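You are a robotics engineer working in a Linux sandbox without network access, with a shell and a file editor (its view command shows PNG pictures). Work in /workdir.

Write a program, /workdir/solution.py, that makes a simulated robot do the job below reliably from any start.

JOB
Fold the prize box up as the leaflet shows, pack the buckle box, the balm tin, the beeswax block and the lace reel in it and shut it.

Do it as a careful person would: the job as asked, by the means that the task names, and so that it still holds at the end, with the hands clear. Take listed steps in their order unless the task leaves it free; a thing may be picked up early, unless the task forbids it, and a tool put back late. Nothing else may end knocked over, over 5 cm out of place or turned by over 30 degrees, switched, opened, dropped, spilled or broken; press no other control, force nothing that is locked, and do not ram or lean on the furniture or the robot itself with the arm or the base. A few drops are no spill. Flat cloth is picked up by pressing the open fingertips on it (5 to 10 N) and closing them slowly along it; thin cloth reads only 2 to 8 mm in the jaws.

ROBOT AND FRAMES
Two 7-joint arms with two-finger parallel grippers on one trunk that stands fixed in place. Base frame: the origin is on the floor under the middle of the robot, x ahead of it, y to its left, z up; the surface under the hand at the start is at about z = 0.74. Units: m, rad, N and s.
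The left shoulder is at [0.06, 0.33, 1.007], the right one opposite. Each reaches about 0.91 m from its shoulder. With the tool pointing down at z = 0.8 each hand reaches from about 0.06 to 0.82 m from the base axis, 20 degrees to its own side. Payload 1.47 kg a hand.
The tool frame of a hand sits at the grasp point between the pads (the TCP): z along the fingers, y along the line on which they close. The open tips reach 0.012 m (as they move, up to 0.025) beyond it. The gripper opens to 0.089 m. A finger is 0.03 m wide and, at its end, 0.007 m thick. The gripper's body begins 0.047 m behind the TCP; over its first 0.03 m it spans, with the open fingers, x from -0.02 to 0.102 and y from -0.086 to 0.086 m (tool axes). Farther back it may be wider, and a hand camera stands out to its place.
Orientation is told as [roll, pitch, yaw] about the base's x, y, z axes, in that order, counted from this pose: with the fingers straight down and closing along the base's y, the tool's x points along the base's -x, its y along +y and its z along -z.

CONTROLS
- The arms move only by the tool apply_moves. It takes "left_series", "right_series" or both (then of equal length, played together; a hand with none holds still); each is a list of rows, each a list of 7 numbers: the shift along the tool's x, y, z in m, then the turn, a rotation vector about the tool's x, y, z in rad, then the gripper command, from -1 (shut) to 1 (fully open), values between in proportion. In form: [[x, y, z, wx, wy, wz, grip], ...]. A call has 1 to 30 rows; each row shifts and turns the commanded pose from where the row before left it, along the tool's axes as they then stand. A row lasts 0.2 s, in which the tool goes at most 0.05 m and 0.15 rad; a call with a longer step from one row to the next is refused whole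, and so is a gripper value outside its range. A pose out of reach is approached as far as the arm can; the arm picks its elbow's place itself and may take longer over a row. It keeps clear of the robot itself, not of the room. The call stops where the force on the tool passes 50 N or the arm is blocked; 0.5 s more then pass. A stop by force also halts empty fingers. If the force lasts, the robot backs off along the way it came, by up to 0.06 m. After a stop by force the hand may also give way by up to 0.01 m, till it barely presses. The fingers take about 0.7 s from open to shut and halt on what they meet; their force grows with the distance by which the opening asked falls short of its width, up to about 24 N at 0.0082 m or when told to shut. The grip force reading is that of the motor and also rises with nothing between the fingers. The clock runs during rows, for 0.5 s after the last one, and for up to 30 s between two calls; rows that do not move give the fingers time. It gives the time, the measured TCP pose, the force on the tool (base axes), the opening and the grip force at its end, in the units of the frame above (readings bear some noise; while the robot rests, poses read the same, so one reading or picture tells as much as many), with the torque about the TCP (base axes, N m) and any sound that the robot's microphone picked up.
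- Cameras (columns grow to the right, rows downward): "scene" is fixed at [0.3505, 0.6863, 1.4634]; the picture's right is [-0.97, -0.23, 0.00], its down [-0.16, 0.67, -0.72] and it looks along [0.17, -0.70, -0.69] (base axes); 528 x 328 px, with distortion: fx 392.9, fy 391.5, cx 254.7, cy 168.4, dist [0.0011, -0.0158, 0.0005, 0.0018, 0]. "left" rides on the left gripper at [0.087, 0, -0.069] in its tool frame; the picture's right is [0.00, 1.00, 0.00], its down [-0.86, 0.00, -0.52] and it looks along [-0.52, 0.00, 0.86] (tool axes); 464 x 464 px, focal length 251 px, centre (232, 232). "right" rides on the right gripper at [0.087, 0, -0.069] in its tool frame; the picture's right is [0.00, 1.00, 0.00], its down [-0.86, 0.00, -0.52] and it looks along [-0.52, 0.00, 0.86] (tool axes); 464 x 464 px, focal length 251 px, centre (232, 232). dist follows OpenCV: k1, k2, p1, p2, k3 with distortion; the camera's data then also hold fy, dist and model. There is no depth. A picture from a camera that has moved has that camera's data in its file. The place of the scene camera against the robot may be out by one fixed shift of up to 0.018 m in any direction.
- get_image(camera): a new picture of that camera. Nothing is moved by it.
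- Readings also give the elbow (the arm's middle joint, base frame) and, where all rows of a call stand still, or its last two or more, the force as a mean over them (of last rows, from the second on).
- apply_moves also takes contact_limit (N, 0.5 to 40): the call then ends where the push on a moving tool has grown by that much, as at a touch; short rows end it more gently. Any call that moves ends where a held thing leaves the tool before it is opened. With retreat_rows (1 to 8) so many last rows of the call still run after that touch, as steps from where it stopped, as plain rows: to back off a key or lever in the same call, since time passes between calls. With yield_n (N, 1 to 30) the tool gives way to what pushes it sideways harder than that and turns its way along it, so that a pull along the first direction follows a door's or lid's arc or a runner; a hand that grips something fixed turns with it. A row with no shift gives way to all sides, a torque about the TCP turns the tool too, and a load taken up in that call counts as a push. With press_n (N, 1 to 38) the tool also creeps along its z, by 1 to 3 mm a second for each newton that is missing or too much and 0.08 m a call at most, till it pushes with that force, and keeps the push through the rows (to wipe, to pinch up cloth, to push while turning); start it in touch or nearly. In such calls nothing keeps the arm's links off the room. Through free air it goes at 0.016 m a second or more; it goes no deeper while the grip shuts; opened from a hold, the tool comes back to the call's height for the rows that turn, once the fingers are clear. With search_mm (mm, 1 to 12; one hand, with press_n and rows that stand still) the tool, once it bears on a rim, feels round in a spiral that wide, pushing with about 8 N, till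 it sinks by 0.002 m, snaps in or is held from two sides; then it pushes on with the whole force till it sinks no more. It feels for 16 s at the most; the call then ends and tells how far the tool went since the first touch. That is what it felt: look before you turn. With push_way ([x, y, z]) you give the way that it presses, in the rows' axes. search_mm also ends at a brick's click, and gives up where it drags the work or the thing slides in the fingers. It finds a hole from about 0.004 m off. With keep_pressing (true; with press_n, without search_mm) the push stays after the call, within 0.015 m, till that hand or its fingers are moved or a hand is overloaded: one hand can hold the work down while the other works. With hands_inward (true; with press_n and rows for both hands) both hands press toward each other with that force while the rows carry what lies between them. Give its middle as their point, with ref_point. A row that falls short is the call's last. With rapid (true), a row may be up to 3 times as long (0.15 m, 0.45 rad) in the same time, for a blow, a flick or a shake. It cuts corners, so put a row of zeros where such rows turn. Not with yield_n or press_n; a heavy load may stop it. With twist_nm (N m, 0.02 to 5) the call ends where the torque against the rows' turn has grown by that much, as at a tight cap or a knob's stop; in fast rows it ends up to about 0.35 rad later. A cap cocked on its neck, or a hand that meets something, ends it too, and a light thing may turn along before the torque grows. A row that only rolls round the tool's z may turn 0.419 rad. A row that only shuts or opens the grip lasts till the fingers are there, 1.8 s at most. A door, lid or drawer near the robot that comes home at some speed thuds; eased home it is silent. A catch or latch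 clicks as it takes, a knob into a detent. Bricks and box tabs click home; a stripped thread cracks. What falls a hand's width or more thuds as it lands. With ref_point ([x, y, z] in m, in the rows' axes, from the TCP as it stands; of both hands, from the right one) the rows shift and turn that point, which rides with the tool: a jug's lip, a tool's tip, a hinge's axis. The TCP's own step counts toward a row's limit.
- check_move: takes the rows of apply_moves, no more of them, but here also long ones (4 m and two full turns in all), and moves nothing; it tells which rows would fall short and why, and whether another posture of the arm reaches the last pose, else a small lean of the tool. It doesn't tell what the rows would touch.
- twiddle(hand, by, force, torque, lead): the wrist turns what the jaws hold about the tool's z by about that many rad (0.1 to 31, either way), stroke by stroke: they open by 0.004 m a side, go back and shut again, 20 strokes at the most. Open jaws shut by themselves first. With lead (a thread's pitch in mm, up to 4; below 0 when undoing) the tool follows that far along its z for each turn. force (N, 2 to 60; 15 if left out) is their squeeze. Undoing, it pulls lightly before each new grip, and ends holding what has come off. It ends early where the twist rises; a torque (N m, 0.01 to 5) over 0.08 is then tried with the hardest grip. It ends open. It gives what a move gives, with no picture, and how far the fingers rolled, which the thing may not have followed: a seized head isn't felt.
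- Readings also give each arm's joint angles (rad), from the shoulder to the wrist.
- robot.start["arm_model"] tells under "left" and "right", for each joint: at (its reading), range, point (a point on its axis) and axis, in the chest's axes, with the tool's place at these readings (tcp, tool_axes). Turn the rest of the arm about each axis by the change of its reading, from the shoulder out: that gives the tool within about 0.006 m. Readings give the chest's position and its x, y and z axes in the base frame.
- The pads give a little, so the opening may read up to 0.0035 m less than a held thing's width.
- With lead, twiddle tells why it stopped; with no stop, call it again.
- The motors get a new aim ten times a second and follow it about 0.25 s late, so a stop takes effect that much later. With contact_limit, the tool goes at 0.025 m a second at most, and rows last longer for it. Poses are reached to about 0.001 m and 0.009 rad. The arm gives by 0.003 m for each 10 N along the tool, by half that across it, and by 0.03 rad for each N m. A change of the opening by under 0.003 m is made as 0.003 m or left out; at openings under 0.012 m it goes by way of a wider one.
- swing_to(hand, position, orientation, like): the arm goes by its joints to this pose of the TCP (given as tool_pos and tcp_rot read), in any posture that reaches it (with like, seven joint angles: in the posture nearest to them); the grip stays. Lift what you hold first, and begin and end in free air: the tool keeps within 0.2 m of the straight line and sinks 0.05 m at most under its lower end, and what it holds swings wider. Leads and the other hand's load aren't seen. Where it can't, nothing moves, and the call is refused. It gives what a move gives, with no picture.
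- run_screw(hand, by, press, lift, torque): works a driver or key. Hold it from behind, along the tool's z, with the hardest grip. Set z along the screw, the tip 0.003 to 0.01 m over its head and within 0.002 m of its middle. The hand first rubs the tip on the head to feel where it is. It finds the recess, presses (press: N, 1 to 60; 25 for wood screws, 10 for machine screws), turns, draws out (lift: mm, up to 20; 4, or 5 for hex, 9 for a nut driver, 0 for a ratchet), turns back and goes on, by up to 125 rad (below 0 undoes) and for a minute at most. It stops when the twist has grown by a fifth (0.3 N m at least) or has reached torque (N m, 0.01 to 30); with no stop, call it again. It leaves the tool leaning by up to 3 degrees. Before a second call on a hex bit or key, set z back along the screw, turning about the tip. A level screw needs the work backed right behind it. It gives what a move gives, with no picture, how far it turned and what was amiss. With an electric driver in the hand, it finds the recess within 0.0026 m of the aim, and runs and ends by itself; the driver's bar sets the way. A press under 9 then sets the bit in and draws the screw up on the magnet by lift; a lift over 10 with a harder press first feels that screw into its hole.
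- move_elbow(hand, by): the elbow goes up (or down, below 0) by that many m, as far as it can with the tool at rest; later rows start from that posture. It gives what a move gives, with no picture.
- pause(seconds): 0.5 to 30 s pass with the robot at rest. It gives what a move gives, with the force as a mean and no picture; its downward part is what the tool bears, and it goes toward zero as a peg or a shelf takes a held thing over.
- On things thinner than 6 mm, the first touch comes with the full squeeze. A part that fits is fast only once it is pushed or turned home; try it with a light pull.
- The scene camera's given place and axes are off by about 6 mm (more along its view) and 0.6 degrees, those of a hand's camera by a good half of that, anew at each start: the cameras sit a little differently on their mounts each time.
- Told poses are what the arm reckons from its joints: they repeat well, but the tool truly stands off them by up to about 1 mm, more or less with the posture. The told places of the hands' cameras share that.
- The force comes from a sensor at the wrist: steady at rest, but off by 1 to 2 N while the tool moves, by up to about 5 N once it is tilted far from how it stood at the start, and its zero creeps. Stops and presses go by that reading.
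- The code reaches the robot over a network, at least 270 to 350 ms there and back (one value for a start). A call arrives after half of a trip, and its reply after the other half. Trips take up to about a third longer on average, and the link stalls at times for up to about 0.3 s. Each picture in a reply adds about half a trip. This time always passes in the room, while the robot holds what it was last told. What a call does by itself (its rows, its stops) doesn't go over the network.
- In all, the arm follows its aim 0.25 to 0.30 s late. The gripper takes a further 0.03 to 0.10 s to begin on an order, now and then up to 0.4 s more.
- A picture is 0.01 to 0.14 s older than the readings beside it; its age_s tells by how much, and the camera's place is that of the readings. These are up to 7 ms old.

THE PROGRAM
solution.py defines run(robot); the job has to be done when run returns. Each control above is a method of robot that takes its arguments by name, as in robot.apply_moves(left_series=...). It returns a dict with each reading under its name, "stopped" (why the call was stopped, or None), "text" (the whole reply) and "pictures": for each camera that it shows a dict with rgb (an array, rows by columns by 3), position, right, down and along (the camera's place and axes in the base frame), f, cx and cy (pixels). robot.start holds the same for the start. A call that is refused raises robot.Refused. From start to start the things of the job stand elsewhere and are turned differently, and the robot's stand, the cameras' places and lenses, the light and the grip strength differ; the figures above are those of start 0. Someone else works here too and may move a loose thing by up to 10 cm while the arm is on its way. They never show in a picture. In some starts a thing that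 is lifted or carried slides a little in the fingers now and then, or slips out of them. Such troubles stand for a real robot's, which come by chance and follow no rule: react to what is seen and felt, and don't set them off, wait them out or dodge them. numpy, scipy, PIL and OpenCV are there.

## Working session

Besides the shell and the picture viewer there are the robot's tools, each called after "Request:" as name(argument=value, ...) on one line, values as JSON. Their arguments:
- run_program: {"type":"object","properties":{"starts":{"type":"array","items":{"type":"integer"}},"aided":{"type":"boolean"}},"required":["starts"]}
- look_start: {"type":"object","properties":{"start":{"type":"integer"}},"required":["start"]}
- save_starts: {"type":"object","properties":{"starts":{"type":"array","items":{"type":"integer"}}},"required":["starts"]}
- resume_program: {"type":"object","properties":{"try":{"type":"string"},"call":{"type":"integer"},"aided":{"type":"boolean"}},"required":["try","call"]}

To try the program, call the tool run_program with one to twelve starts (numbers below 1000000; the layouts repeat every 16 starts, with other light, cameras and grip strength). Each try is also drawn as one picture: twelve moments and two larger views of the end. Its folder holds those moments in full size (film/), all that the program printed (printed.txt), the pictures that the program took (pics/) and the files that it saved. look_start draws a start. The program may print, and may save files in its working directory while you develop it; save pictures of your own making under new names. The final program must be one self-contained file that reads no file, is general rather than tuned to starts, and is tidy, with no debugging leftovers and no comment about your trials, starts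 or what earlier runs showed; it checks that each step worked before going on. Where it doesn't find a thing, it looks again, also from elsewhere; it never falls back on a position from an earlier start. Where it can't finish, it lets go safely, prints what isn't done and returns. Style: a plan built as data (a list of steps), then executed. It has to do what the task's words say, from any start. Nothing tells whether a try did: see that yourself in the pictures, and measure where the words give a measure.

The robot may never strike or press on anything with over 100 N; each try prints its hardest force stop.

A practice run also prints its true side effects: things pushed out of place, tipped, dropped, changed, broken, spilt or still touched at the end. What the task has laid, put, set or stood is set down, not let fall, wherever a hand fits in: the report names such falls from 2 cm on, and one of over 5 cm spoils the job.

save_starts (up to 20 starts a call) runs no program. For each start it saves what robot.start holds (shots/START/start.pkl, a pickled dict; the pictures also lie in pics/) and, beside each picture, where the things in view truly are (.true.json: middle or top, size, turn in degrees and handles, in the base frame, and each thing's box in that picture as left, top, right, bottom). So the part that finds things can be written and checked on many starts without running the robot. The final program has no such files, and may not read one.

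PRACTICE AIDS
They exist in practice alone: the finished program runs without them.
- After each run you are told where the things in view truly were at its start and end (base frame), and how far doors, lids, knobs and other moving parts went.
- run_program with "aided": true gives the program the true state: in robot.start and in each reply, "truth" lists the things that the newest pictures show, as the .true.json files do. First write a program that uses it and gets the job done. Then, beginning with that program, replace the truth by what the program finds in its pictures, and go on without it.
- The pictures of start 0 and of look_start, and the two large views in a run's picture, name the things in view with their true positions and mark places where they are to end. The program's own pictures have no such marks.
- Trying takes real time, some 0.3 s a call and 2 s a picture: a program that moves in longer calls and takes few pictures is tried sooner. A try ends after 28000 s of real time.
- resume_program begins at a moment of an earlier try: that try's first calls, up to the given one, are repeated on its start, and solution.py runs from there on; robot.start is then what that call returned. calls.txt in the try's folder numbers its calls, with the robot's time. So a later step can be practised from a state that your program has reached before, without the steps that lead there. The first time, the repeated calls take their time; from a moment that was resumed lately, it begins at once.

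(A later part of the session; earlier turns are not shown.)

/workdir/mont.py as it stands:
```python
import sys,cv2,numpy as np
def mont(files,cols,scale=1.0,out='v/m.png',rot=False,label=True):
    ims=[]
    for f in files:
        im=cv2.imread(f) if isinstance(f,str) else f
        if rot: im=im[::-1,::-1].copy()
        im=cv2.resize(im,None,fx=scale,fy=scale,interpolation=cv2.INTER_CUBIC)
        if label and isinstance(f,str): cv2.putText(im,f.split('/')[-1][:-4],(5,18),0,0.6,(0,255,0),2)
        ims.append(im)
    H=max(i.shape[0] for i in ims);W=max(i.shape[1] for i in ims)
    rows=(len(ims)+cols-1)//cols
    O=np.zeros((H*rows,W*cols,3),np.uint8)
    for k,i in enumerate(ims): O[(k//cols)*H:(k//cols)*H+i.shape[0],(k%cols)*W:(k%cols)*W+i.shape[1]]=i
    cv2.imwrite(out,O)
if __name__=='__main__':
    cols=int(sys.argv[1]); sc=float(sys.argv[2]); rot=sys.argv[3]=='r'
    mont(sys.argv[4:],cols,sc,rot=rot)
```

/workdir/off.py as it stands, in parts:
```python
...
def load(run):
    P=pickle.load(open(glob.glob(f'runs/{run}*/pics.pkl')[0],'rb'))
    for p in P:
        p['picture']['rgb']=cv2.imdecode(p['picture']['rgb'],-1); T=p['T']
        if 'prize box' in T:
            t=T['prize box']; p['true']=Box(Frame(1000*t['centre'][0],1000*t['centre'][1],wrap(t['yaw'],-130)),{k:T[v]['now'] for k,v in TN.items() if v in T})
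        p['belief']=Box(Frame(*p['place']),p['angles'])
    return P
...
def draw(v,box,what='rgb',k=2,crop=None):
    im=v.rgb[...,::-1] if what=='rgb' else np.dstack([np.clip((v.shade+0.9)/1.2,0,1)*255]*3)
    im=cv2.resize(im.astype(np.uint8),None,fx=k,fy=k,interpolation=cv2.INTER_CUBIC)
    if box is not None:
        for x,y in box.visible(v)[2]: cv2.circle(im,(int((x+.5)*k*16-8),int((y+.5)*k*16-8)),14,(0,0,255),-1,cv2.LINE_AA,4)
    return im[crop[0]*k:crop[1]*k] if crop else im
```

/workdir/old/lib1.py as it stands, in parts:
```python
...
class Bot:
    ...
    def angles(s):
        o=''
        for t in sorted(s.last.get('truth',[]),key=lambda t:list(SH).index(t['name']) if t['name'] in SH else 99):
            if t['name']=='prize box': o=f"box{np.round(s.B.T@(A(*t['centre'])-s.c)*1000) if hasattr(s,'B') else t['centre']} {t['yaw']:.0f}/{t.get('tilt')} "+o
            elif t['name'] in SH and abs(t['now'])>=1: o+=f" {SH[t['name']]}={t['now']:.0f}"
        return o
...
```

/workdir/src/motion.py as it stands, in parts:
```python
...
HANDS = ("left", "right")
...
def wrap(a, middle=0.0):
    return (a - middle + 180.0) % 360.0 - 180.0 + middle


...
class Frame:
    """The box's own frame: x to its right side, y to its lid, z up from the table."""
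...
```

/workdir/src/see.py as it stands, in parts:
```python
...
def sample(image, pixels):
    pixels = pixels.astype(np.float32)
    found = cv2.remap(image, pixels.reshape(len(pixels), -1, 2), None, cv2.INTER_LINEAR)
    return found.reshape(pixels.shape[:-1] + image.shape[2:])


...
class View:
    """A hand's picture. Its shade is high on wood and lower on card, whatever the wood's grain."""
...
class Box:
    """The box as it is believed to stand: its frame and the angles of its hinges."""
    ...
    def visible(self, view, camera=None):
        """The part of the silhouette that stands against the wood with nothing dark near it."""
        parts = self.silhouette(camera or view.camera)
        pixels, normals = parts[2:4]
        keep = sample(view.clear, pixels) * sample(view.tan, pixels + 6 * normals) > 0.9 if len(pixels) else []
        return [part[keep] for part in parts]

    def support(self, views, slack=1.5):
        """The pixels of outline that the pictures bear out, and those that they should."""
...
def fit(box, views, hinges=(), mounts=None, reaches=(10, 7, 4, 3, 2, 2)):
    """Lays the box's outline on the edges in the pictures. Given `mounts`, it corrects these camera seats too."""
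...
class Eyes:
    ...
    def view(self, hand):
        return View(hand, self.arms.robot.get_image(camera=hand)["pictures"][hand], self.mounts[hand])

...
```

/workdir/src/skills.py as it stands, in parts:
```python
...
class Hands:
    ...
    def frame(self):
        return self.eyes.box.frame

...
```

View /workdir/v/m.png

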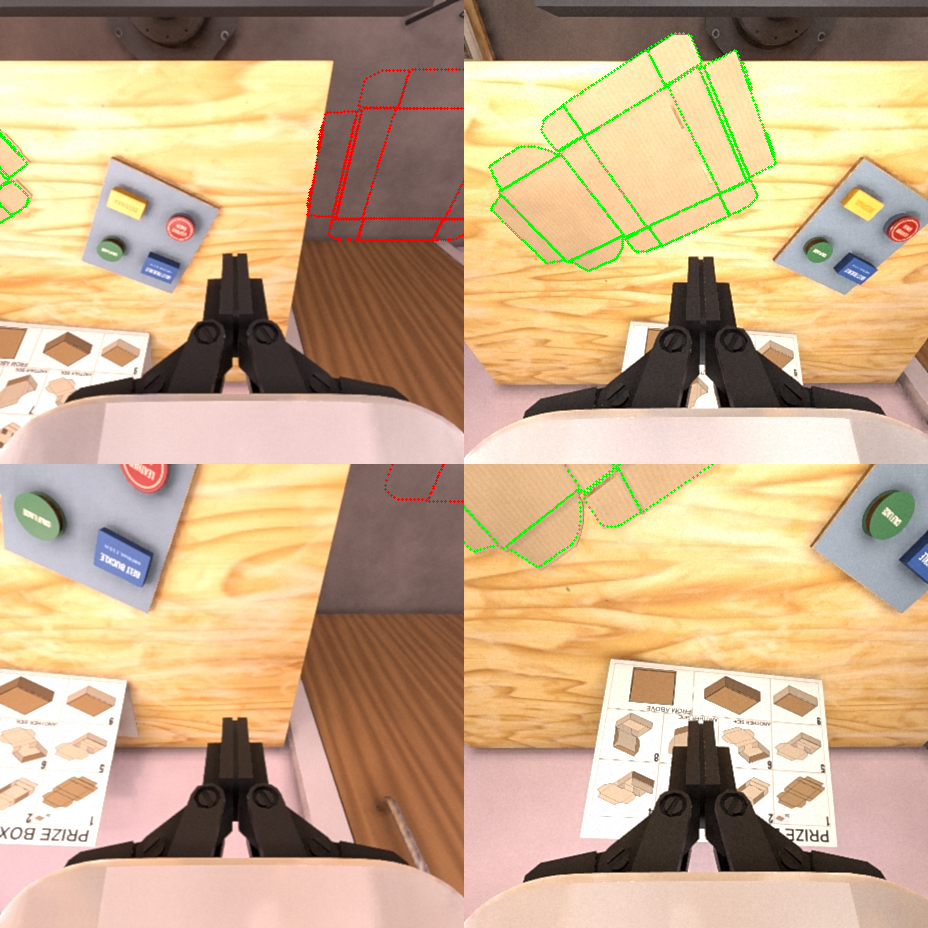

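```bash
cd /workdir && cat > t21.py <<'EOF'
import sys,pickle,numpy as np,cv2
src=''.join(open('src/'+f+'.py').read() for f in ('motion','see','route'))
exec(src)
R=sys.argv[1]
P=pickle.load(open(f'runs/{R}/pics.pkl','rb'))
p=P[int(sys.argv[2])]
pic=dict(p['picture']); pic['rgb']=cv2.imdecode(pic['rgb'],1); v=View(p['hand'],pic,np.zeros(6))
def g(a,lo,hi): return cv2.cvtColor((np.clip((a-lo)/(hi-lo),0,1)*255).astype(np.uint8),cv2.COLOR_GRAY2RGB)
r,gr,b=v.rgb.transpose(2,0,1)
ims=[pic['rgb'],g(v.shade,-0.5,0.3),g(r,150,255),g(gr,150,255),g(b,80,255),g(v.tan+v.brown,0,2)]
im=np.vstack([np.hstack([i[:300] for i in ims[:3]]),np.hstack([i[:300] for i in ims[3:]])])
cv2.imwrite('v/m.png',im[...,::-1])
print(v.rgb[150,150],v.rgb[200,80],v.rgb[100,60],v.rgb[100,350],v.rgb[280,200])
EOF
python t21.py 059_start54 1; ls shots | wc -l; ls shots | tr '\n' ' '; cat off.py
```

```text
[254.82303 227.26617 170.7709 ] [245.45714 196.5507  145.13968] [253.8471  252.04205 182.05661] [254.2336  254.69588 180.71213] [250.09425 217.09677 126.18429]
16
0 1 10 11 12 13 14 15 2 3 4 5 6 7 8 9 for f in ('motion','see','route','skills','job'): exec(open(f'src/{f}.py').read())
import pickle,glob,time,sys
from mont import mont
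np.set_printoptions(precision=1,suppress=True,linewidth=200)
SH={'right side':'RS','left side':'LS','right front ear':'RFE','left front ear':'LFE','right back ear':'RBE','left back ear':'LBE','front wall':'FW','wall top':'WT','inner wall':'IW','back wall':'BW','lid':'LID','flap':'FL','right wing':'RW','left wing':'LW'}
TN={k:'prize box '+{'flap':'lid flap','right wing':'right lid wing','left wing':'left lid wing'}.get(k,k) for k in SH}
def load(run):
    P=pickle.load(open(glob.glob(f'runs/{run}*/pics.pkl')[0],'rb'))
    for p in P:
        p['picture']['rgb']=cv2.imdecode(p['picture']['rgb'],-1); T=p['T']
        if 'prize box' in T:
            t=T['prize box']; p['true']=Box(Frame(1000*t['centre'][0],1000*t['centre'][1],wrap(t['yaw'],-130)),{k:T[v]['now'] for k,v in TN.items() if v in T})
        p['belief']=Box(Frame(*p['place']),p['angles'])
    return P
def view(p,mount=None): return View(p['hand'],p['picture'],p['mount'] if mount is None else mount)
def draw(v,box,what='rgb',k=2,crop=None):
    im=v.rgb[...,::-1] if what=='rgb' else np.dstack([np.clip((v.shade+0.9)/1.2,0,1)*255]*3)
    im=cv2.resize(im.astype(np.uint8),None,fx=k,fy=k,interpolation=cv2.INTER_CUBIC)
    if box is not None:
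        for x,y in box.visible(v)[2]: cv2.circle(im,(int((x+.5)*k*16-8),int((y+.5)*k*16-8)),14,(0,0,255),-1,cv2.LINE_AA,4)
    return im[crop[0]*k:crop[1]*k] if crop else im
```

View /workdir/v/m.png

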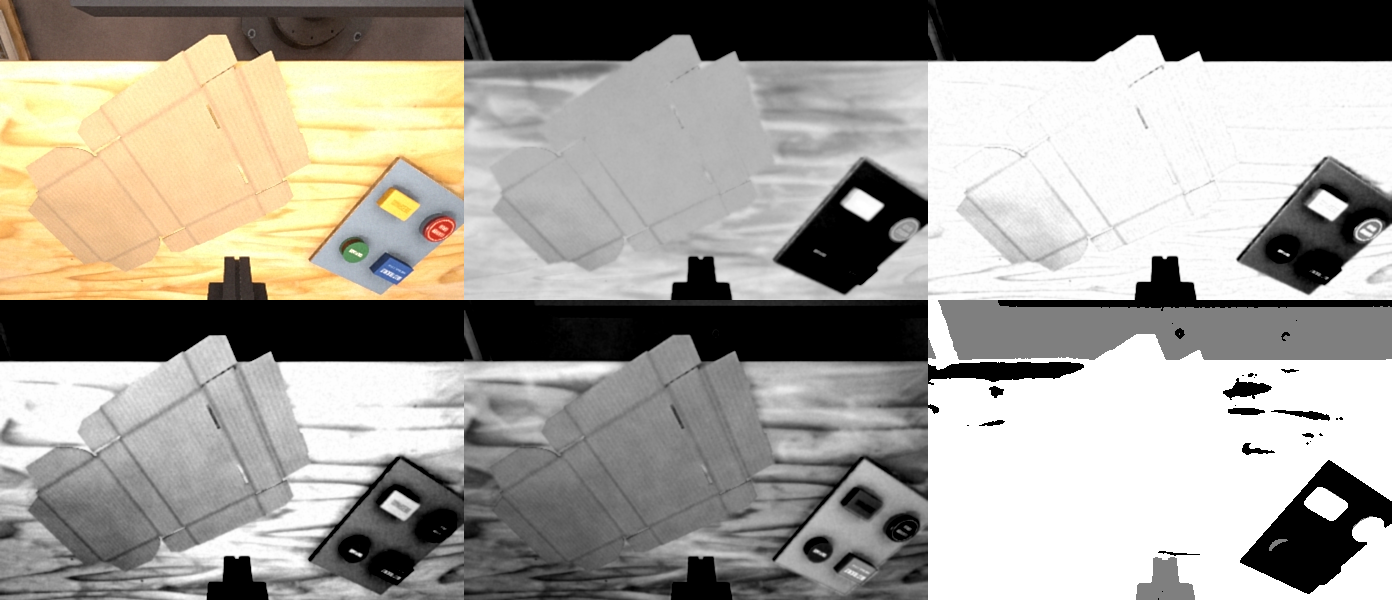

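Request:
save_starts(starts=[1000,1001,1002,1003,1004,1005,1006,1007,1008,1009,1010,1011,1012,1013,1014,1015,1016,1017,1018,1019])

```text
shots/1000: start.pkl, pics/000_scene.true.json, pics/000_right.true.json, pics/000_left.true.json
shots/1001: start.pkl, pics/000_scene.true.json, pics/000_right.true.json, pics/000_left.true.json
shots/1002: start.pkl, pics/000_scene.true.json, pics/000_right.true.json, pics/000_left.true.json
shots/1003: start.pkl, pics/000_scene.true.json, pics/000_right.true.json, pics/000_left.true.json
shots/1004: start.pkl, pics/000_scene.true.json, pics/000_right.true.json, pics/000_left.true.json
shots/1005: start.pkl, pics/000_scene.true.json, pics/000_right.true.json, pics/000_left.true.json
shots/1006: start.pkl, pics/000_scene.true.json, pics/000_right.true.json, pics/000_left.true.json
shots/1007: start.pkl, pics/000_scene.true.json, pics/000_right.true.json, pics/000_left.true.json
shots/1008: start.pkl, pics/000_scene.true.json, pics/000_right.true.json, pics/000_left.true.json
shots/1009: start.pkl, pics/000_scene.true.json, pics/000_right.true.json, pics/000_left.true.json
shots/1010: start.pkl, pics/000_scene.true.json, pics/000_right.true.json, pics/000_left.true.json
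shots/1011: start.pkl, pics/000_scene.true.json, pics/000_right.true.json, pics/000_left.true.json
shots/1012: start.pkl, pics/000_scene.true.json, pics/000_right.true.json, pics/000_left.true.json
shots/1013: start.pkl, pics/000_scene.true.json, pics/000_right.true.json, pics/000_left.true.json
shots/1014: start.pkl, pics/000_scene.true.json, pics/000_right.true.json, pics/000_left.true.json
shots/1015: start.pkl, pics/000_scene.true.json, pics/000_right.true.json, pics/000_left.true.json
shots/1016: start.pkl, pics/000_scene.true.json, pics/000_right.true.json, pics/000_left.true.json
shots/1017: start.pkl, pics/000_scene.true.json, pics/000_right.true.json, pics/000_left.true.json
shots/1018: start.pkl, pics/000_scene.true.json, pics/000_right.true.json, pics/000_left.true.json
shots/1019: start.pkl, pics/000_scene.true.json, pics/000_right.true.json, pics/000_left.true.json
```

```bash
cd /workdir && ls shots/0 shots/0/pics; python -c "
import pickle
s=pickle.load(open('shots/0/start.pkl','rb')); print(s.keys()); print(s['pictures'].keys())"; head -c 600 shots/0/pics/*right*.true.json; nproc; free -g | head -2
```

```text
shots/0:
pics
start.pkl

shots/0/pics:
000_left.json
000_left.png
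000_left.true.json
000_right.json
000_right.png
000_right.true.json
000_scene.json
000_scene.png
000_scene.true.json
dict_keys(['stopped', 'text', 'clock', 'left_tool_pos', 'left_tcp_rot', 'left_ft_force', 'left_moment', 'left_width', 'left_grasp_force', 'left_joint angles', 'left_elbow', 'right_tool_pos', 'right_tcp_rot', 'right_ft_force', 'right_moment', 'right_width', 'right_grasp_force', 'right_joint angles', 'right_elbow', 'chest position', 'chest axes', 'pictures', 'arm_model'])
dict_keys(['scene', 'right', 'left'])
{"time_s": 0.0, "things": [{"name": "prize box", "centre": [0.533, -0.099, 0.741], "size": [0.183, 0.153, 0.003], "yaw": -129.0, "tilt": 0, "foot_top_z": [0.74, 0.743], "box": [171, 172, 303, 283]}, {"name": "buckle box", "centre": [0.447, 0.219, 0.762], "size": [0.066, 0.046, 0.02], "yaw": 69.0, "tilt": 0, "foot_top_z": [0.752, 0.772], "box": [409, 174, 464, 217]}, {"name": "prize box inside", "top": [0.534, -0.101, 0.743], "size": [0.156, 0.116], "yaw": -129.0}, {"name": "balm tin", "centre": [0.55, 0.18, 0.762], "size": [0.052, 0.052, 0.02], "yaw": 69.0, "tilt": 0, "foot_top_z": [0.752, 0.72
               total        used        free      shared  buff/cache   available
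Mem:               3           0           3           0           0           3
```

Request:
save_starts(starts=[1020,1021,1022,1023,1024,1025,1026,1027,1028,1029,1030,1031,1032,1033,1034,1035,1036,1037,1038,1039])

```text
shots/1020: start.pkl, pics/000_scene.true.json, pics/000_right.true.json, pics/000_left.true.json
shots/1021: start.pkl, pics/000_scene.true.json, pics/000_right.true.json, pics/000_left.true.json
shots/1022: start.pkl, pics/000_scene.true.json, pics/000_right.true.json, pics/000_left.true.json
shots/1023: start.pkl, pics/000_scene.true.json, pics/000_right.true.json, pics/000_left.true.json
shots/1024: start.pkl, pics/000_scene.true.json, pics/000_right.true.json, pics/000_left.true.json
shots/1025: start.pkl, pics/000_scene.true.json, pics/000_right.true.json, pics/000_left.true.json
shots/1026: start.pkl, pics/000_scene.true.json, pics/000_right.true.json, pics/000_left.true.json
shots/1027: start.pkl, pics/000_scene.true.json, pics/000_right.true.json, pics/000_left.true.json
shots/1028: start.pkl, pics/000_scene.true.json, pics/000_right.true.json, pics/000_left.true.json
shots/1029: start.pkl, pics/000_scene.true.json, pics/000_right.true.json, pics/000_left.true.json
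shots/1030: start.pkl, pics/000_scene.true.json, pics/000_right.true.json, pics/000_left.true.json
shots/1031: start.pkl, pics/000_scene.true.json, pics/000_right.true.json, pics/000_left.true.json
shots/1032: start.pkl, pics/000_scene.true.json, pics/000_right.true.json, pics/000_left.true.json
shots/1033: start.pkl, pics/000_scene.true.json, pics/000_right.true.json, pics/000_left.true.json
shots/1034: start.pkl, pics/000_scene.true.json, pics/000_right.true.json, pics/000_left.true.json
shots/1035: start.pkl, pics/000_scene.true.json, pics/000_right.true.json, pics/000_left.true.json
shots/1036: start.pkl, pics/000_scene.true.json, pics/000_right.true.json, pics/000_left.true.json
shots/1037: start.pkl, pics/000_scene.true.json, pics/000_right.true.json, pics/000_left.true.json
shots/1038: start.pkl, pics/000_scene.true.json, pics/000_right.true.json, pics/000_left.true.json
shots/1039: start.pkl, pics/000_scene.true.json, pics/000_right.true.json, pics/000_left.true.json
```

Request:
save_starts(starts=[1040,1041,1042,1043,1044,1045,1046,1047,1048,1049,1050,1051,1052,1053,1054,1055,1056,1057,1058,1059])

```text
shots/1040: start.pkl, pics/000_scene.true.json, pics/000_right.true.json, pics/000_left.true.json
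shots/1041: start.pkl, pics/000_scene.true.json, pics/000_right.true.json, pics/000_left.true.json
shots/1042: start.pkl, pics/000_scene.true.json, pics/000_right.true.json, pics/000_left.true.json
shots/1043: start.pkl, pics/000_scene.true.json, pics/000_right.true.json, pics/000_left.true.json
shots/1044: start.pkl, pics/000_scene.true.json, pics/000_right.true.json, pics/000_left.true.json
shots/1045: start.pkl, pics/000_scene.true.json, pics/000_right.true.json, pics/000_left.true.json
shots/1046: start.pkl, pics/000_scene.true.json, pics/000_right.true.json, pics/000_left.true.json
shots/1047: start.pkl, pics/000_scene.true.json, pics/000_right.true.json, pics/000_left.true.json
shots/1048: start.pkl, pics/000_scene.true.json, pics/000_right.true.json, pics/000_left.true.json
shots/1049: start.pkl, pics/000_scene.true.json, pics/000_right.true.json, pics/000_left.true.json
shots/1050: start.pkl, pics/000_scene.true.json, pics/000_right.true.json, pics/000_left.true.json
shots/1051: start.pkl, pics/000_scene.true.json, pics/000_right.true.json, pics/000_left.true.json
shots/1052: start.pkl, pics/000_scene.true.json, pics/000_right.true.json, pics/000_left.true.json
shots/1053: start.pkl, pics/000_scene.true.json, pics/000_right.true.json, pics/000_left.true.json
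shots/1054: start.pkl, pics/000_scene.true.json, pics/000_right.true.json, pics/000_left.true.json
shots/1055: start.pkl, pics/000_scene.true.json, pics/000_right.true.json, pics/000_left.true.json
shots/1056: start.pkl, pics/000_scene.true.json, pics/000_right.true.json, pics/000_left.true.json
shots/1057: start.pkl, pics/000_scene.true.json, pics/000_right.true.json, pics/000_left.true.json
shots/1058: start.pkl, pics/000_scene.true.json, pics/000_right.true.json, pics/000_left.true.json
shots/1059: start.pkl, pics/000_scene.true.json, pics/000_right.true.json, pics/000_left.true.json
```

```bash
cd /workdir; cat mont.py; ls runs | wc -l; du -sh runs
```

```text
import sys,cv2,numpy as np
def mont(files,cols,scale=1.0,out='v/m.png',rot=False,label=True):
    ims=[]
    for f in files:
        im=cv2.imread(f) if isinstance(f,str) else f
        if rot: im=im[::-1,::-1].copy()
        im=cv2.resize(im,None,fx=scale,fy=scale,interpolation=cv2.INTER_CUBIC)
        if label and isinstance(f,str): cv2.putText(im,f.split('/')[-1][:-4],(5,18),0,0.6,(0,255,0),2)
        ims.append(im)
    H=max(i.shape[0] for i in ims);W=max(i.shape[1] for i in ims)
    rows=(len(ims)+cols-1)//cols
    O=np.zeros((H*rows,W*cols,3),np.uint8)
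    for k,i in enumerate(ims): O[(k//cols)*H:(k//cols)*H+i.shape[0],(k%cols)*W:(k%cols)*W+i.shape[1]]=i
    cv2.imwrite(out,O)
if __name__=='__main__':
    cols=int(sys.argv[1]); sc=float(sys.argv[2]); rot=sys.argv[3]=='r'
    mont(sys.argv[4:],cols,sc,rot=rot)
88
1.4G	runs
```

```bash
cd /workdir && cat > t22.py <<'EOF'
exec(open('off.py').read())
import json,os
def shots():
    for n in sorted(map(int,os.listdir('shots'))):
        s=pickle.load(open(f'shots/{n}/start.pkl','rb')); T={}
        for c in ('scene','left','right'):
            for t in json.load(open(f'shots/{n}/pics/000_{c}.true.json'))['things']: T[t['name']]=t
        t=T['prize box']
        yield n,s,T,Box(Frame(1000*t['centre'][0],1000*t['centre'][1],wrap(t['yaw'],-130)))
if __name__=='__main__':
    out=[]
    for n,s,T,true in shots():
        for h in HANDS:
            v=View(h,s['pictures'][h],np.zeros(6)); b=fit(true,[v]); f,e=b.support([v],2)
            r=v.rgb[:280]; 
            if e>300: out.append((f/e,n,h,e,(r[...,0]>250).mean(),(r[...,1]>250).mean(),np.linalg.norm(b.frame.origin-true.frame.origin),v,b))
    out.sort(key=lambda o:o[0])
    print(len(out),np.percentile([o[0] for o in out],[0,5,25,50,75,100])*100)
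    for o in out[:14]: print('%.2f %d %s %.0f satR %.2f satG %.2f err %.1f'%o[:7])
    mont([draw(o[7],None,k=1,crop=(0,300)) for o in out[:9]],3)
EOF
python t22.py
```

```text
117 [ 24.9  71.3  91.8  97.1  99.4 100. ]
0.25 1025 left 343 satR 0.49 satG 0.06 err 5.0
0.32 8 right 892 satR 0.62 satG 0.22 err 1.0
0.62 1055 right 900 satR 0.19 satG 0.00 err 5.8
0.64 1047 left 336 satR 0.34 satG 0.02 err 1.1
0.65 1002 right 829 satR 0.53 satG 0.04 err 3.1
0.65 9 right 903 satR 0.37 satG 0.00 err 3.4
0.73 1053 right 803 satR 0.42 satG 0.04 err 4.4
0.73 1004 right 739 satR 0.35 satG 0.00 err 3.9
0.74 1004 left 399 satR 0.77 satG 0.02 err 1.0
0.75 1047 right 789 satR 0.12 satG 0.00 err 3.9
0.76 1021 right 746 satR 0.27 satG 0.02 err 4.1
0.78 1014 right 823 satR 0.07 satG 0.00 err 1.9
0.79 1059 right 804 satR 0.06 satG 0.00 err 4.5
0.80 1041 left 348 satR 0.01 satG 0.00 err 4.4
```

View /workdir/v/m.png

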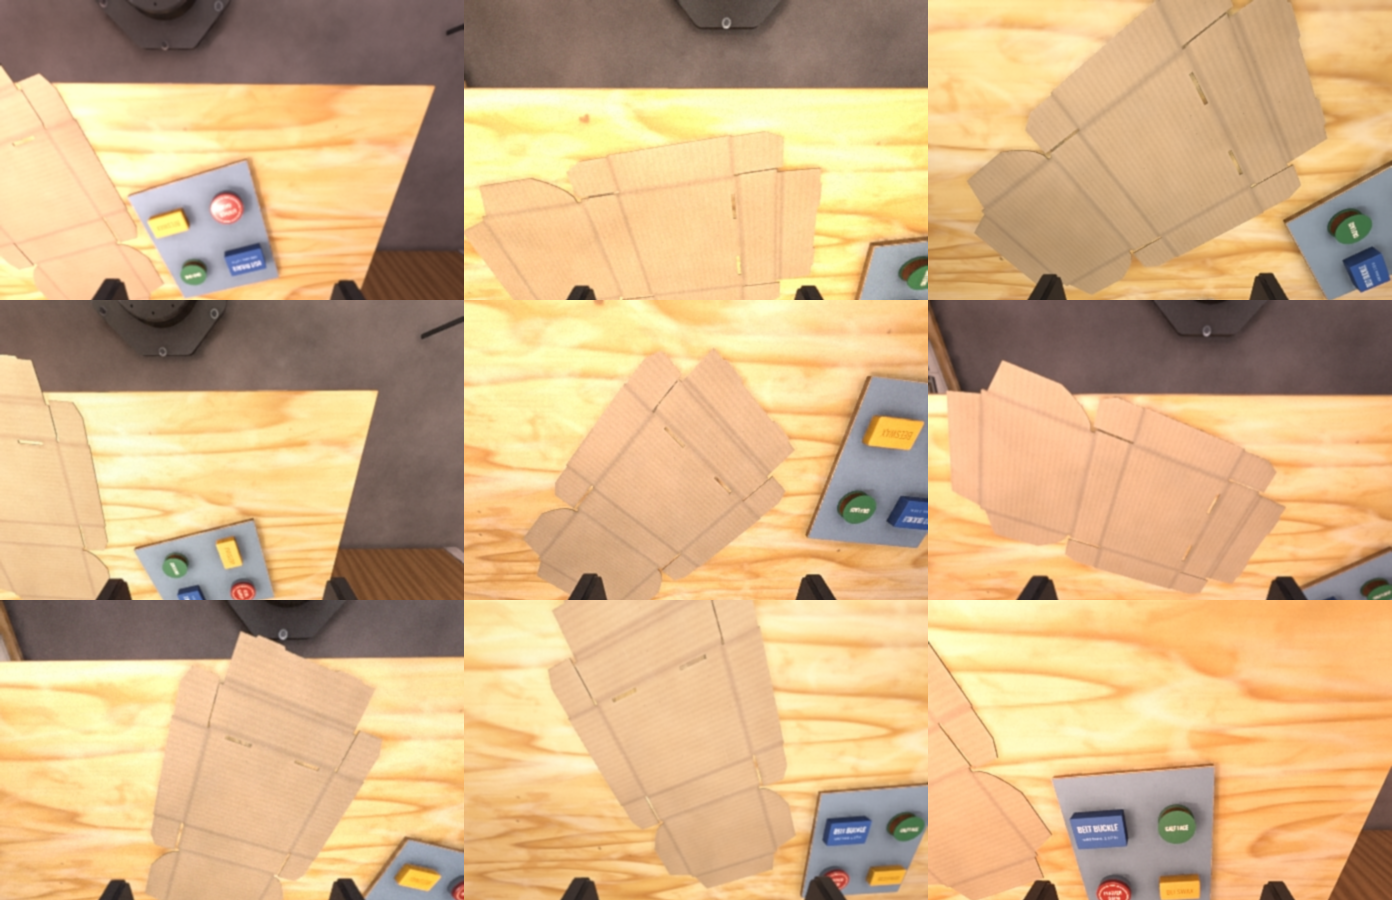

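```bash
cd /workdir && cat > t23.py <<'EOF'
__name__='x'
exec(open('t22.py').read())
D=[]
def add(tag,v,b):
    _,_,px,nm,ln=b.visible(v)
    if ln.sum()>300: D.append((tag,sample(v.rgb,px-2.5*nm),sample(v.rgb,px+2.5*nm),v.rgb[:280:6,::6].reshape(-1,3)))
for n,s,T,true in shots():
    for h in HANDS:
        v=View(h,s['pictures'][h],np.zeros(6)); m={h:np.zeros(6)}; b=fit(true,[v],mounts=m); add(f'{n}{h[0]}',v,b)
for d in sorted(glob.glob('runs/05[789]*')):
    for i,p in enumerate(load(d[5:])[:8]):
        if 'true' in p and max(p['true'].angles.values())<5:
            v=view(p); b=fit(p['true'],[v],mounts={p['hand']:p['mount'].copy()}); add(f'{d[5:]}/{i}',v,b)
pickle.dump(D,open('pairs.pkl','wb')); print(len(D))
EOF
python t23.py; cat > t24.py <<'EOF'
import pickle,numpy as np
D=pickle.load(open('pairs.pkl','rb'))
def ramp(x,a,b): return np.clip((x-a)/(b-a),0,1)
def old(c):
    r,g,b=c.T; return np.maximum(r+.5*g-.85*b,0)
def mk(kg,kr,a=238,z=252,wg=.5,wb=.85):
    def f(c):
        r,g,b=c.T
        g=g+ramp(g,a,z)*np.maximum(kg*b-g,0); r=r+ramp(r,a,z)*np.maximum(kr*g-r,0)
        return np.maximum(r+wg*g-wb*b,0)
    return f
def ev(name,f):
    S=[]
    for tag,card,wood,allp in D:
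        k=np.percentile(f(allp),88)+1
        rise=np.log(f(wood)/k+.15)-np.log(f(card)/k+.15)
        S.append((np.clip((rise-.04)/.06,0,1).mean(),tag,np.median(rise)))
    S.sort(); print(name,np.round(np.percentile([s[0] for s in S],[0,1,3,10,25,50]),2),' '.join(f'{s[1]}:{s[0]:.2f}/{s[2]:.2f}' for s in S[:6]))
ev('old',old)
for kg in (1.3,1.45,1.6):
    for kr in (1.1,1.2,1.3): ev(f'{kg} {kr}',mk(kg,kr))
for wg,wb in ((1,1),(1,1.3),(.5,.6),(.5,1.1),(2,2)): ev(f'w {wg} {wb}',mk(1.45,1.25,wg=wg,wb=wb))
for tag,card,wood,allp in D[::14]:
    ok=wood.max(1)<245
    if ok.sum()>20: c,w=card[ok],wood[ok]; print(tag,'card',np.median(c,0).round(),'R/G %.2f G/B %.2f'%(np.median(c[:,0]/c[:,1]),np.median(c[:,1]/c[:,2])),'wood',np.median(w,0).round(),'R/G %.2f G/B %.2f'%(np.median(w[:,0]/w[:,1]),np.median(w[:,1]/w[:,2])))
EOF
python t24.py
```

```text
249
old [0.3  0.37 0.56 0.8  0.92 0.97] 059_start31/0:0.30/0.05 1025l:0.35/0.04 058_start21/0:0.35/0.05 8r:0.39/0.06 058_start20/0:0.42/0.06 059_start54/1:0.44/0.06
1.3 1.1 [0.54 0.59 0.75 0.83 0.93 0.98] 059_start27/5:0.54/0.07 1004l:0.55/0.07 058_start21/0:0.56/0.08 059_start26/6:0.61/0.09 059_start31/0:0.65/0.08 059_start41/7:0.72/0.12
1.3 1.2 [0.61 0.76 0.82 0.89 0.95 0.98] 059_start26/6:0.61/0.09 1004l:0.70/0.09 059_start41/7:0.72/0.12 059_start23/4:0.80/0.14 059_start24/6:0.80/0.15 059_start24/7:0.81/0.18
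1.3 1.3 [0.61 0.8  0.83 0.9  0.96 0.98] 059_start26/6:0.61/0.09 059_start41/7:0.72/0.12 059_start23/4:0.80/0.15 059_start24/7:0.81/0.19 059_start24/6:0.82/0.17 059_start23/5:0.82/0.18
1.45 1.1 [0.55 0.61 0.78 0.84 0.93 0.98] 1004l:0.55/0.07 059_start27/5:0.58/0.08 059_start26/6:0.61/0.09 058_start21/0:0.62/0.08 059_start31/0:0.70/0.09 059_start41/7:0.72/0.12
1.45 1.2 [0.61 0.76 0.82 0.89 0.95 0.98] 059_start26/6:0.61/0.09 1004l:0.70/0.09 059_start41/7:0.72/0.12 059_start23/4:0.80/0.14 059_start24/6:0.80/0.15 059_start24/7:0.81/0.18
1.45 1.3 [0.61 0.8  0.83 0.91 0.96 0.98] 059_start26/6:0.61/0.09 059_start41/7:0.72/0.12 059_start23/4:0.80/0.15 059_start24/7:0.81/0.19 059_start24/6:0.82/0.17 059_start23/5:0.82/0.18
1.6 1.1 [0.55 0.61 0.78 0.84 0.93 0.98] 1004l:0.55/0.08 059_start27/5:0.59/0.08 059_start26/6:0.61/0.09 058_start21/0:0.62/0.08 059_start31/0:0.71/0.09 059_start41/7:0.72/0.12
1.6 1.2 [0.61 0.76 0.82 0.89 0.95 0.98] 059_start26/6:0.61/0.09 1004l:0.70/0.09 059_start41/7:0.72/0.12 059_start23/4:0.80/0.14 059_start24/6:0.80/0.15 059_start24/7:0.81/0.18
1.6 1.3 [0.61 0.8  0.83 0.91 0.96 0.98] 059_start26/6:0.61/0.09 059_start41/7:0.72/0.12 059_start23/4:0.80/0.15 059_start24/7:0.81/0.19 059_start24/6:0.82/0.17 059_start23/5:0.82/0.18
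w 1 1 [0.69 0.79 0.82 0.9  0.94 0.97] 059_start26/6:0.69/0.09 059_start41/7:0.75/0.12 059_start23/4:0.78/0.14 059_start24/7:0.80/0.17 059_start24/6:0.80/0.15 058_start17/5:0.81/0.14
w 1 1.3 [0.74 0.81 0.84 0.92 0.97 0.99] 059_start26/6:0.74/0.11 059_start41/7:0.76/0.14 059_start23/4:0.81/0.16 059_start24/7:0.82/0.19 059_start24/6:0.82/0.18 059_start23/5:0.82/0.20
w 0.5 0.6 [0.5  0.76 0.8  0.87 0.92 0.96] 059_start26/6:0.50/0.07 059_start41/7:0.71/0.11 059_start23/4:0.76/0.12 059_start24/6:0.77/0.14 058_start17/5:0.78/0.13 059_start24/7:0.79/0.16
w 0.5 1.1 [0.65 0.82 0.84 0.91 0.97 0.99] 059_start26/6:0.65/0.10 059_start41/7:0.70/0.14 059_start23/4:0.82/0.17 059_start24/7:0.83/0.21 1024l:0.83/0.13 059_start24/6:0.83/0.19
w 2 2 [0.79 0.82 0.84 0.93 0.97 0.99] 059_start41/7:0.79/0.15 059_start23/4:0.81/0.17 059_start24/7:0.82/0.20 059_start23/5:0.82/0.20 059_start24/6:0.83/0.18 059_start23/6:0.83/0.20
0l card [203. 175. 147.] R/G 1.16 G/B 1.19 wood [234. 208. 157.] R/G 1.13 G/B 1.32
10r card [151. 120.  92.] R/G 1.26 G/B 1.31 wood [181. 140.  91.] R/G 1.29 G/B 1.52
1002r card [206. 161. 122.] R/G 1.28 G/B 1.32 wood [238. 173. 104.] R/G 1.38 G/B 1.64
1010r card [177. 146. 109.] R/G 1.22 G/B 1.33 wood [211. 167. 109.] R/G 1.26 G/B 1.54
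1021l card [219. 174. 129.] R/G 1.26 G/B 1.35 wood [240. 187. 116.] R/G 1.28 G/B 1.60
1029l card [216. 168. 122.] R/G 1.28 G/B 1.38 wood [239. 180. 110.] R/G 1.32 G/B 1.61
1036r card [215. 181. 146.] R/G 1.19 G/B 1.24 wood [238. 186. 119.] R/G 1.28 G/B 1.55
1056r card [151. 119.  88.] R/G 1.28 G/B 1.35 wood [182. 139.  88.] R/G 1.31 G/B 1.56
057_start25/3 card [172. 137.  99.] R/G 1.26 G/B 1.38 wood [206. 159. 101.] R/G 1.28 G/B 1.58
059_start23/0 card [208. 159. 116.] R/G 1.30 G/B 1.36 wood [239. 178. 109.] R/G 1.35 G/B 1.61
059_start24/7 card [200. 153. 111.] R/G 1.31 G/B 1.37 wood [225. 164. 104.] R/G 1.35 G/B 1.60
059_start27/7 card [194. 154. 116.] R/G 1.26 G/B 1.32 wood [223. 176. 119.] R/G 1.27 G/B 1.49
059_start32/6 card [202. 166. 134.] R/G 1.21 G/B 1.24 wood [231. 190. 137.] R/G 1.21 G/B 1.40
059_start41/7 card [196. 158. 116.] R/G 1.24 G/B 1.35 wood [207. 164. 107.] R/G 1.20 G/B 1.50
```

```bash
cd /workdir && sed -n 128,165p src/skills.py; awk '/^\[4\]/,0' runs/059_start41/moves.txt | cut -c1-230 | head -75
```

```text
            raise Trouble("no edge was felt")
        return 0.0, 5.0

    def felt(self, *a):
        pass

    def fold(self, panel, hand, heading, hinge, length, push, holder, top, seconds):
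        """Turns a lying panel up with the open fingers, then bends it over to `top` so that it stays standing."""
        frame, out, hinge = self.frame, PANELS[panel][2], vec(*hinge, 0)

        def pad(p, width=50, lean=4.5):
            return frame.pad(p, heading, out, width, lean)

        def under(angle, r, width=50):
            return pad(skin(hinge, out, (r, angle))[0], width, np.interp(angle, [30, 72, 110], [4.5, 18, 24]))

        def arc(end):
            return at(5, *[under(a, length - np.interp(a, [50, 72], [bite, 4])) for a in np.linspace(5, end, 9)])

        if self.angle(panel) < 58:
            edge = hinge + length * way(out) - UP
            shift, bite = self.catch(hand, pad, edge, out, push, holder, self.angle(panel) < 10)
            hinge, edge, r = hinge + shift * way(out), edge + shift * way(out), length - 12
            for _ in range(3):      # a first lift by friction leaves the edge high enough to get under it
                self.move({hand: arc(50) + at(8, under(36, length + 5), pad(edge + 6 * way(out) + 6 * UP))
                           + at(3, pad(edge + 3 * way(out)), pad(edge - bite * way(out)))})
                self.move({hand: arc(72)})
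                if np.linalg.norm(self.arms.force(hand)) > 1.6:
                    break
                bite += 1.5
            else:
                raise Trouble("the " + panel + " slips off the finger")
            self.move({hand: at(5, under(78, r))})
            self.move({hand: at(8, *[under(a, r, np.interp(a, [80, 120], [50, 26])) for a in (85, 95, 105, 115)])
                       + at(10, under(100, r + 6, 26), under(85, length + 3, 26), under(80, length + 15, 26))})
            self.move({hand: at(10, self.arms.pose[hand].but(grip=-1))})
        else:
            beside = pad(hinge + (length + 8) * way(out)).but(grip=-1)
[4] roll the front over and lock its tabs (call 139) q56,1,-29,117,0,63,117 q5,20,18,87,-6,74,-82
140 pinch t=386.7 L(-91,0,19) e1 w36 R(229,-241,199) e1 box(-1,-1) 0/0 
141 pinch t=388.9 L(-92,0,17) e1 w3 box(0,-2) 0/0 LS=90 
142 slide t=390.0 L(-104,-6,18) e0 w3 box(-12,-7) 0/0 
143 unpinch t=392.3 L(-92,-0,74) e1 w36 box(1,-1) 0/0 
144 go t=395.4 L(-301,76,199) e1 R(64,60,219) e0 box(1,-1) 0/0 
  look 145 t=395 [ 490. -187.  -74.] s=0.99/940 err(1.8,0.6,0.1) LS=91/90 LFE=75/81
146 square t=403.0 L(-133,0,21) e0 R(133,-1,21) e1 box(-2,-1) -0/0 
147 square t=405.5 L(-107,-0,37) e1 R(108,0,37) e1 box(-1,-1) -0/0 RS=90 LS=92 
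148 square t=408.2 L(-124,-0,79) e1 R(123,-0,79) e1 box(-1,-1) -0/0 
149 press t=415.4 L(32,38,15) e0 R(-1,-158,23) e2 w56 box(-1,-1) -0/0 
150 press t=417.0 L(32,39,9) e6 lF(-3,-1,8) box(0,-1) -0/0 
151 press t=418.3 L(34,40,9) e12 lF(-6,-2,15) box(1,-1) -0/0 
152 press t=419.6 L(34,40,9) e18 lF(-8,-3,23) box(2,0) -0/0 
153 press t=420.9 L(35,41,9) e23 lF(-11,-5,29) box(3,0) -0/0 
154 press t=422.1 L(35,41,9) e25 lF(-11,-6,31) box(3,1) -0/0 
155 catch t=424.2 L(35,41,9) e26 lF(-0,0,27) R(-1,-158,-1) e1 w56 box(3,1) -0/0 
156 catch t=426.1 L(35,41,9) e26 lF(-0,1,27) R(-0,-149,-2) e2 w56 rF(-1,-3,0) box(3,1) -0/0 
157 catch t=427.4 L(35,41,9) e27 lF(-0,0,27) R(-0,-148,-3) e5 w57 rF(1,-7,1) box(3,1) -0/0 IW=-2 
158 catch t=428.6 L(35,41,9) e27 lF(1,2,26) R(-0,-148,-3) e6 w58 rF(1,-7,1) box(3,1) -0/0 
    felt -1.2 5.7
159 lift_front t=433.9 lF(1,3,25) R(-0,-88,89) e1 w56 rF(0,-2,-1) box(3,1) -0/0 RS=86 LS=86 RFE=85 LFE=86 FW=58 WT=9 IW=8 
160 lift_front t=435.9 lF(1,3,26) R(-0,-56,95) e1 w51 rF(1,-2,-1) box(3,1) -0/0 RFE=88 LFE=88 FW=81 WT=7 IW=6 
161 lift_front t=438.7 lF(1,3,26) R(-0,-18,77) e1 w40 rF(1,-4,2) box(3,1) -0/0 RFE=92 LFE=92 FW=91 WT=48 IW=13 
162 lift_front t=440.5 lF(1,3,26) rF(1,-3,2) box(3,1) -0/0 
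163 lift_front t=443.2 lF(1,3,25) R(0,-103,107) e1 w40 box(3,1) -0/0 RFE=84 LFE=84 FW=49 WT=24 IW=1 
164 lift_front t=444.7 lF(1,3,26) R(-0,-102,107) e1 box(3,1) -0/0 
165 lock_front t=449.4 lF(1,3,26) R(33,-148,59) e0 box(3,1) -0/0 
166 lock_front t=456.4 lF(1,3,26) R(32,-24,57) e1 rF(-0,-3,4) box(3,1) -0/0 RFE=97 LFE=97 FW=91 WT=73 IW=12 
167 lock_front t=459.6 lF(-0,2,26) R(33,-31,11) e3 q136,-23,-124,136,-34,37,-158 rF(1,2,2) box(3,1) -0/0 RS=91 LS=91 RFE=92 LFE=92 WT=98 IW=52 
168 lock_front t=461.0 L(35,41,9) e27 lF(-0,2,26) R(34,-35,9) e2 q136,-23,-124,136,-34,37,-158 rF(0,3,3) box(3,1) -0/0 RFE=90 LFE=90 IW=58 
169 lock_front t=462.3 L(35,41,9) e27 lF(-0,2,26) R(33,-35,9) e6 q136,-23,-124,136,-34,37,-157 rF(0,6,7) box(3,1) -0/0 
170 lock_front t=463.6 L(35,41,9) e26 lF(-2,1,27) R(33,-36,9) e9 q137,-22,-125,137,-33,36,-158 rF(1,8,9) box(3,1) -0/0 
171 lock_front t=464.9 L(35,41,9) e26 lF(-2,-0,28) R(33,-36,8) e12 q136,-22,-124,137,-33,35,-158 rF(1,10,12) box(3,0) -0/0 IW=60 
172 lock_front t=466.3 L(35,41,9) e26 lF(-3,-2,28) R(33,-37,8) e14 q136,-22,-124,138,-34,35,-158 rF(1,14,13) box(3,0) -0/0 FW=89 IW=62 
173 lock_front t=467.6 L(35,41,9) e26 lF(-3,-3,28) R(33,-38,8) e17 q136,-21,-124,138,-34,34,-158 rF(0,18,12) box(3,0) -0/0 WT=96 
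174 lock_front t=469.2 L(36,40,10) e27 lF(-1,0,3) R(34,-39,8) e19 q135,-21,-123,139,-34,34,-157 box(4,-7) -0/0 WT=95 IW=58 stopped in row 2 (left hand): the force on the tool passed its limit at 50 N (the readings are from after t
175 lock_front t=471.3 L(36,40,10) e0 lF(-0,0,2) R(33,-38,3) e6 q136,-23,-125,138,-36,34,-156 rF(1,-4,17) box(3,-21) -2/0 FW=84 WT=79 IW=48 
176 lock_front t=477.8 L(36,40,9) e27 lF(1,1,28) R(33,-38,3) e5 q136,-23,-125,139,-36,33,-156 rF(1,4,7) box(3,-21) -2/0 
177 lock_front t=483.1 L(-56,-58,55) e3 rF(-0,1,9) box(2,-23) -1/0 FW=82 WT=76 
178 lock_front t=484.2 L(-56,-58,53) e2 rF(-0,1,9) box(2,-23) -1/0 
179 lock_front t=485.4 L(-56,-58,49) e2 rF(-0,1,10) box(2,-23) -1/0 
180 lock_front t=486.7 L(-56,-57,47) e0 lF(0,1,3) rF(-0,1,10) box(2,-23) -1/0 FW=80 WT=74 IW=45 
181 lock_front t=487.8 L(-56,-58,45) e1 lF(-1,-0,5) rF(0,1,9) box(2,-23) -1/0 WT=72 IW=50 
182 lock_front t=488.9 L(-55,-58,43) e2 lF(-1,-0,6) rF(-0,1,10) box(2,-23) -1/0 WT=70 IW=55 
183 lock_front t=490.1 L(-55,-57,41) e4 lF(-1,1,6) rF(-0,1,9) box(2,-23) -1/0 FW=81 IW=57 
184 lock_front t=492.4 L(-55,-58,85) e0 R(33,-31,6) e1 q136,-23,-124,137,-36,34,-156 box(2,-20) -1/0 RFE=88 LFE=88 FW=52 WT=57 IW=35 
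185 go t=496.5 L(-301,76,200) e0 R(64,60,220) e0 q128,-20,-115,103,-6,70,-92 box(2,-20) -1/0 
186 unwind t=500.4 R(64,60,219) e0 box(2,-20) -1/0 
188 go t=503.3 L(-301,76,200) e0 R(-22,110,236) e1 box(2,-20) -1/0 
  look 189 t=503 [ 473. -195.  -75.] s=0.96/1888 err(1.9,1.5,0.0) RFE=125/88 LFE=125/88 FW=56/52 WT=55/57 IW=5/35
190 pinch t=509.1 L(-91,-0,17) e1 w36 R(238,-212,200) e0 box(-2,-1) -0/0 
191 pinch t=511.2 L(-92,-0,18) e1 w3 box(0,-1) -0/0 
192 slide t=512.6 L(-98,18,18) e1 w3 box(-6,18) 1/0 
193 unpinch t=515.0 L(-92,-0,75) e1 w36 box(-0,-1) 0/0 
194 go t=518.3 L(-300,76,200) e1 R(63,60,220) e1 box(-0,-1) 0/0 
  look 195 t=518 [ 491. -186.  -74.] s=0.91/957 err(2.3,0.9,0.0) RFE=125/88 LFE=125/87 IW=5/35
196 square t=526.3 L(-133,0,21) e1 R(132,0,21) e0 box(-2,-1) -0/0 
197 square t=528.8 L(-108,0,37) e1 R(107,-0,37) e1 box(-0,-1) -0/0 
198 square t=530.8 L(-124,0,80) e0 R(124,-0,80) e0 box(-0,-1) -0/0 
199 press t=535.1 L(31,39,14) e1 box(-0,-1) -0/0 
200 press t=536.6 L(32,40,9) e6 lF(-3,-1,8) box(1,0) -0/0 
201 press t=538.0 L(33,40,9) e12 lF(-6,-3,16) box(2,-0) -0/0 
202 press t=539.3 L(34,41,9) e18 lF(-8,-3,23) box(2,1) -0/0 
203 press t=540.7 L(35,41,9) e23 lF(-11,-5,29) box(4,2) -0/0 
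204 press t=541.9 L(35,41,9) e25 lF(-11,-5,31) box(4,2) -0/0 
205 lock_front t=549.6 lF(-8,-3,30) R(48,-124,125) e0 box(5,2) -0/0 
206 lock_front t=552.5 lF(-7,-3,29) R(33,-150,59) e0 box(5,2) -0/0 
207 lock_front t=560.2 lF(-5,-3,28) R(33,-26,55) e1 box(6,3) -0/0 
208 lock_front t=563.5 lF(-4,-2,27) R(33,-36,9) e1 q137,-23,-125,136,-32,37,-159 box(6,3) -0/0 
209 lock_front t=564.9 L(38,43,9) e26 lF(-5,-2,28) R(34,-39,8) e1 q137,-23,-125,137,-32,36,-159 box(6,3) -0/0 
210 lock_front t=566.2 L(38,43,9) e26 lF(-5,-2,28) R(33,-42,6) e1 q137,-22,-125,138,-32,36,-158 box(6,3) -0/0 
211 lock_front t=567.6 L(38,43,9) e26 lF(-5,-2,28) R(32,-44,6) e1 q136,-22,-124,138,-32,36,-158 box(6,3) -0/0 FW=49 
212 lock_front t=568.9 L(38,43,9) e26 lF(-5,-2,28) R(33,-47,6) e0 q136,-22,-124,139,-32,36,-159 box(6,3) -0/0 FW=47 
213 lock_front t=570.2 L(38,43,9) e26 lF(-5,-2,28) R(33,-50,6) e1 q135,-21,-123,139,-32,35,-159 box(6,3) -0/0 FW=45 
```

```bash
cd /workdir && grep -h "^174 " runs/059_start41/moves.txt; grep -B2 -A2 "passed its limit" runs/05[3-9]_start*/moves.txt | grep -v start54 | cut -c6-330 | head -60; cat runs/059_start41/calls.txt | sed -n 172,177p | cut -c1-600
```

```text
174 lock_front t=469.2 L(36,40,10) e27 lF(-1,0,3) R(34,-39,8) e19 q135,-21,-123,139,-34,34,-157 box(4,-7) -0/0 WT=95 IW=58 stopped in row 2 (left hand): the force on the tool passed its limit at 50 N (the readings are from after the stop); the commanded pose is now the measured one
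058_start17/moves.txt-143 lock_front t=371.0 L(34,41,10) e23 lF(-6,-11,32) R(33,-43,9) e25 rF(5,24,15) box(4,2) -1/0 WT=77 IW=92 
058_start17/moves.txt-144 lock_front t=372.3 L(34,41,10) e23 lF(-6,-11,32) R(33,-48,9) e23 rF(5,24,14) box(4,2) -1/0 WT=71 IW=103 
058_start17/moves.txt:145 lock_front t=373.8 L(33,41,10) e23 lF(-1,0,2) R(33,-53,7) e20 box(3,-4) -1/0 WT=80 IW=99 stops so far: 1, the hardest at 50 N | stopped in row 2 (left hand): the force on the tool passed its limit at 50 N (the readings are from after the stop); the commanded pose is now the measured one
058_start17/moves.txt-146 let_go t=377.1 L(8,67,81) e1 R(33,-53,91) e1 box(4,-3) -1/0 heard: click, click | stops so far: 1, the hardest at 50 N
058_start17/moves.txt-147 withdraw t=380.7 L(-308,19,200) e1 box(4,-3) -1/0 stops so far: 1, the hardest at 50 N

058_start21/moves.txt-140 lock_front t=374.5 L(33,39,9) e17 lF(-5,-13,32) R(30,-42,8) e22 rF(9,26,17) box(1,1) -0/0 WT=82 IW=84 
058_start21/moves.txt-141 lock_front t=375.8 L(33,39,9) e17 lF(-5,-13,32) R(30,-46,8) e20 rF(8,25,14) box(1,1) -0/0 WT=74 IW=97 
058_start21/moves.txt:142 lock_front t=377.5 L(33,41,10) e18 R(30,-54,5) e14 box(2,-3) -0/0 WT=80 IW=99 stops so far: 1, the hardest at 50 N | stopped in row 2 (left hand): the force on the tool passed its limit at 50 N (the readings are from after the stop); the commanded pose is now the measured one
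058_start21/moves.txt-143 let_go t=380.8 L(8,65,80) e2 lF(1,-1,-1) R(31,-53,91) e2 box(2,-3) -0/0 heard: click, click | stops so far: 1, the hardest at 50 N
058_start21/moves.txt-144 withdraw t=383.5 L(-309,-22,200) e2 box(2,-3) -0/0 stops so far: 1, the hardest at 50 N

059_start41/moves.txt-172 lock_front t=466.3 L(35,41,9) e26 lF(-3,-2,28) R(33,-37,8) e14 q136,-22,-124,138,-34,35,-158 rF(1,14,13) box(3,0) -0/0 FW=89 IW=62 
059_start41/moves.txt-173 lock_front t=467.6 L(35,41,9) e26 lF(-3,-3,28) R(33,-38,8) e17 q136,-21,-124,138,-34,34,-158 rF(0,18,12) box(3,0) -0/0 WT=96 
059_start41/moves.txt:174 lock_front t=469.2 L(36,40,10) e27 lF(-1,0,3) R(34,-39,8) e19 q135,-21,-123,139,-34,34,-157 box(4,-7) -0/0 WT=95 IW=58 stopped in row 2 (left hand): the force on the tool passed its limit at 50 N (the readings are from after the stop); the commanded pose is now the measured one
059_start41/moves.txt-175 lock_front t=471.3 L(36,40,10) e0 lF(-0,0,2) R(33,-38,3) e6 q136,-23,-125,138,-36,34,-156 rF(1,-4,17) box(3,-21) -2/0 FW=84 WT=79 IW=48 
059_start41/moves.txt-176 lock_front t=477.8 L(36,40,9) e27 lF(1,1,28) R(33,-38,3) e5 q136,-23,-125,139,-36,33,-156 rF(1,4,7) box(3,-21) -2/0 

172 466.3 s apply_moves
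173 467.6 s apply_moves
174 469.2 s apply_moves
175 471.3 s apply_moves
176 477.8 s apply_moves
177 483.1 s apply_moves
```

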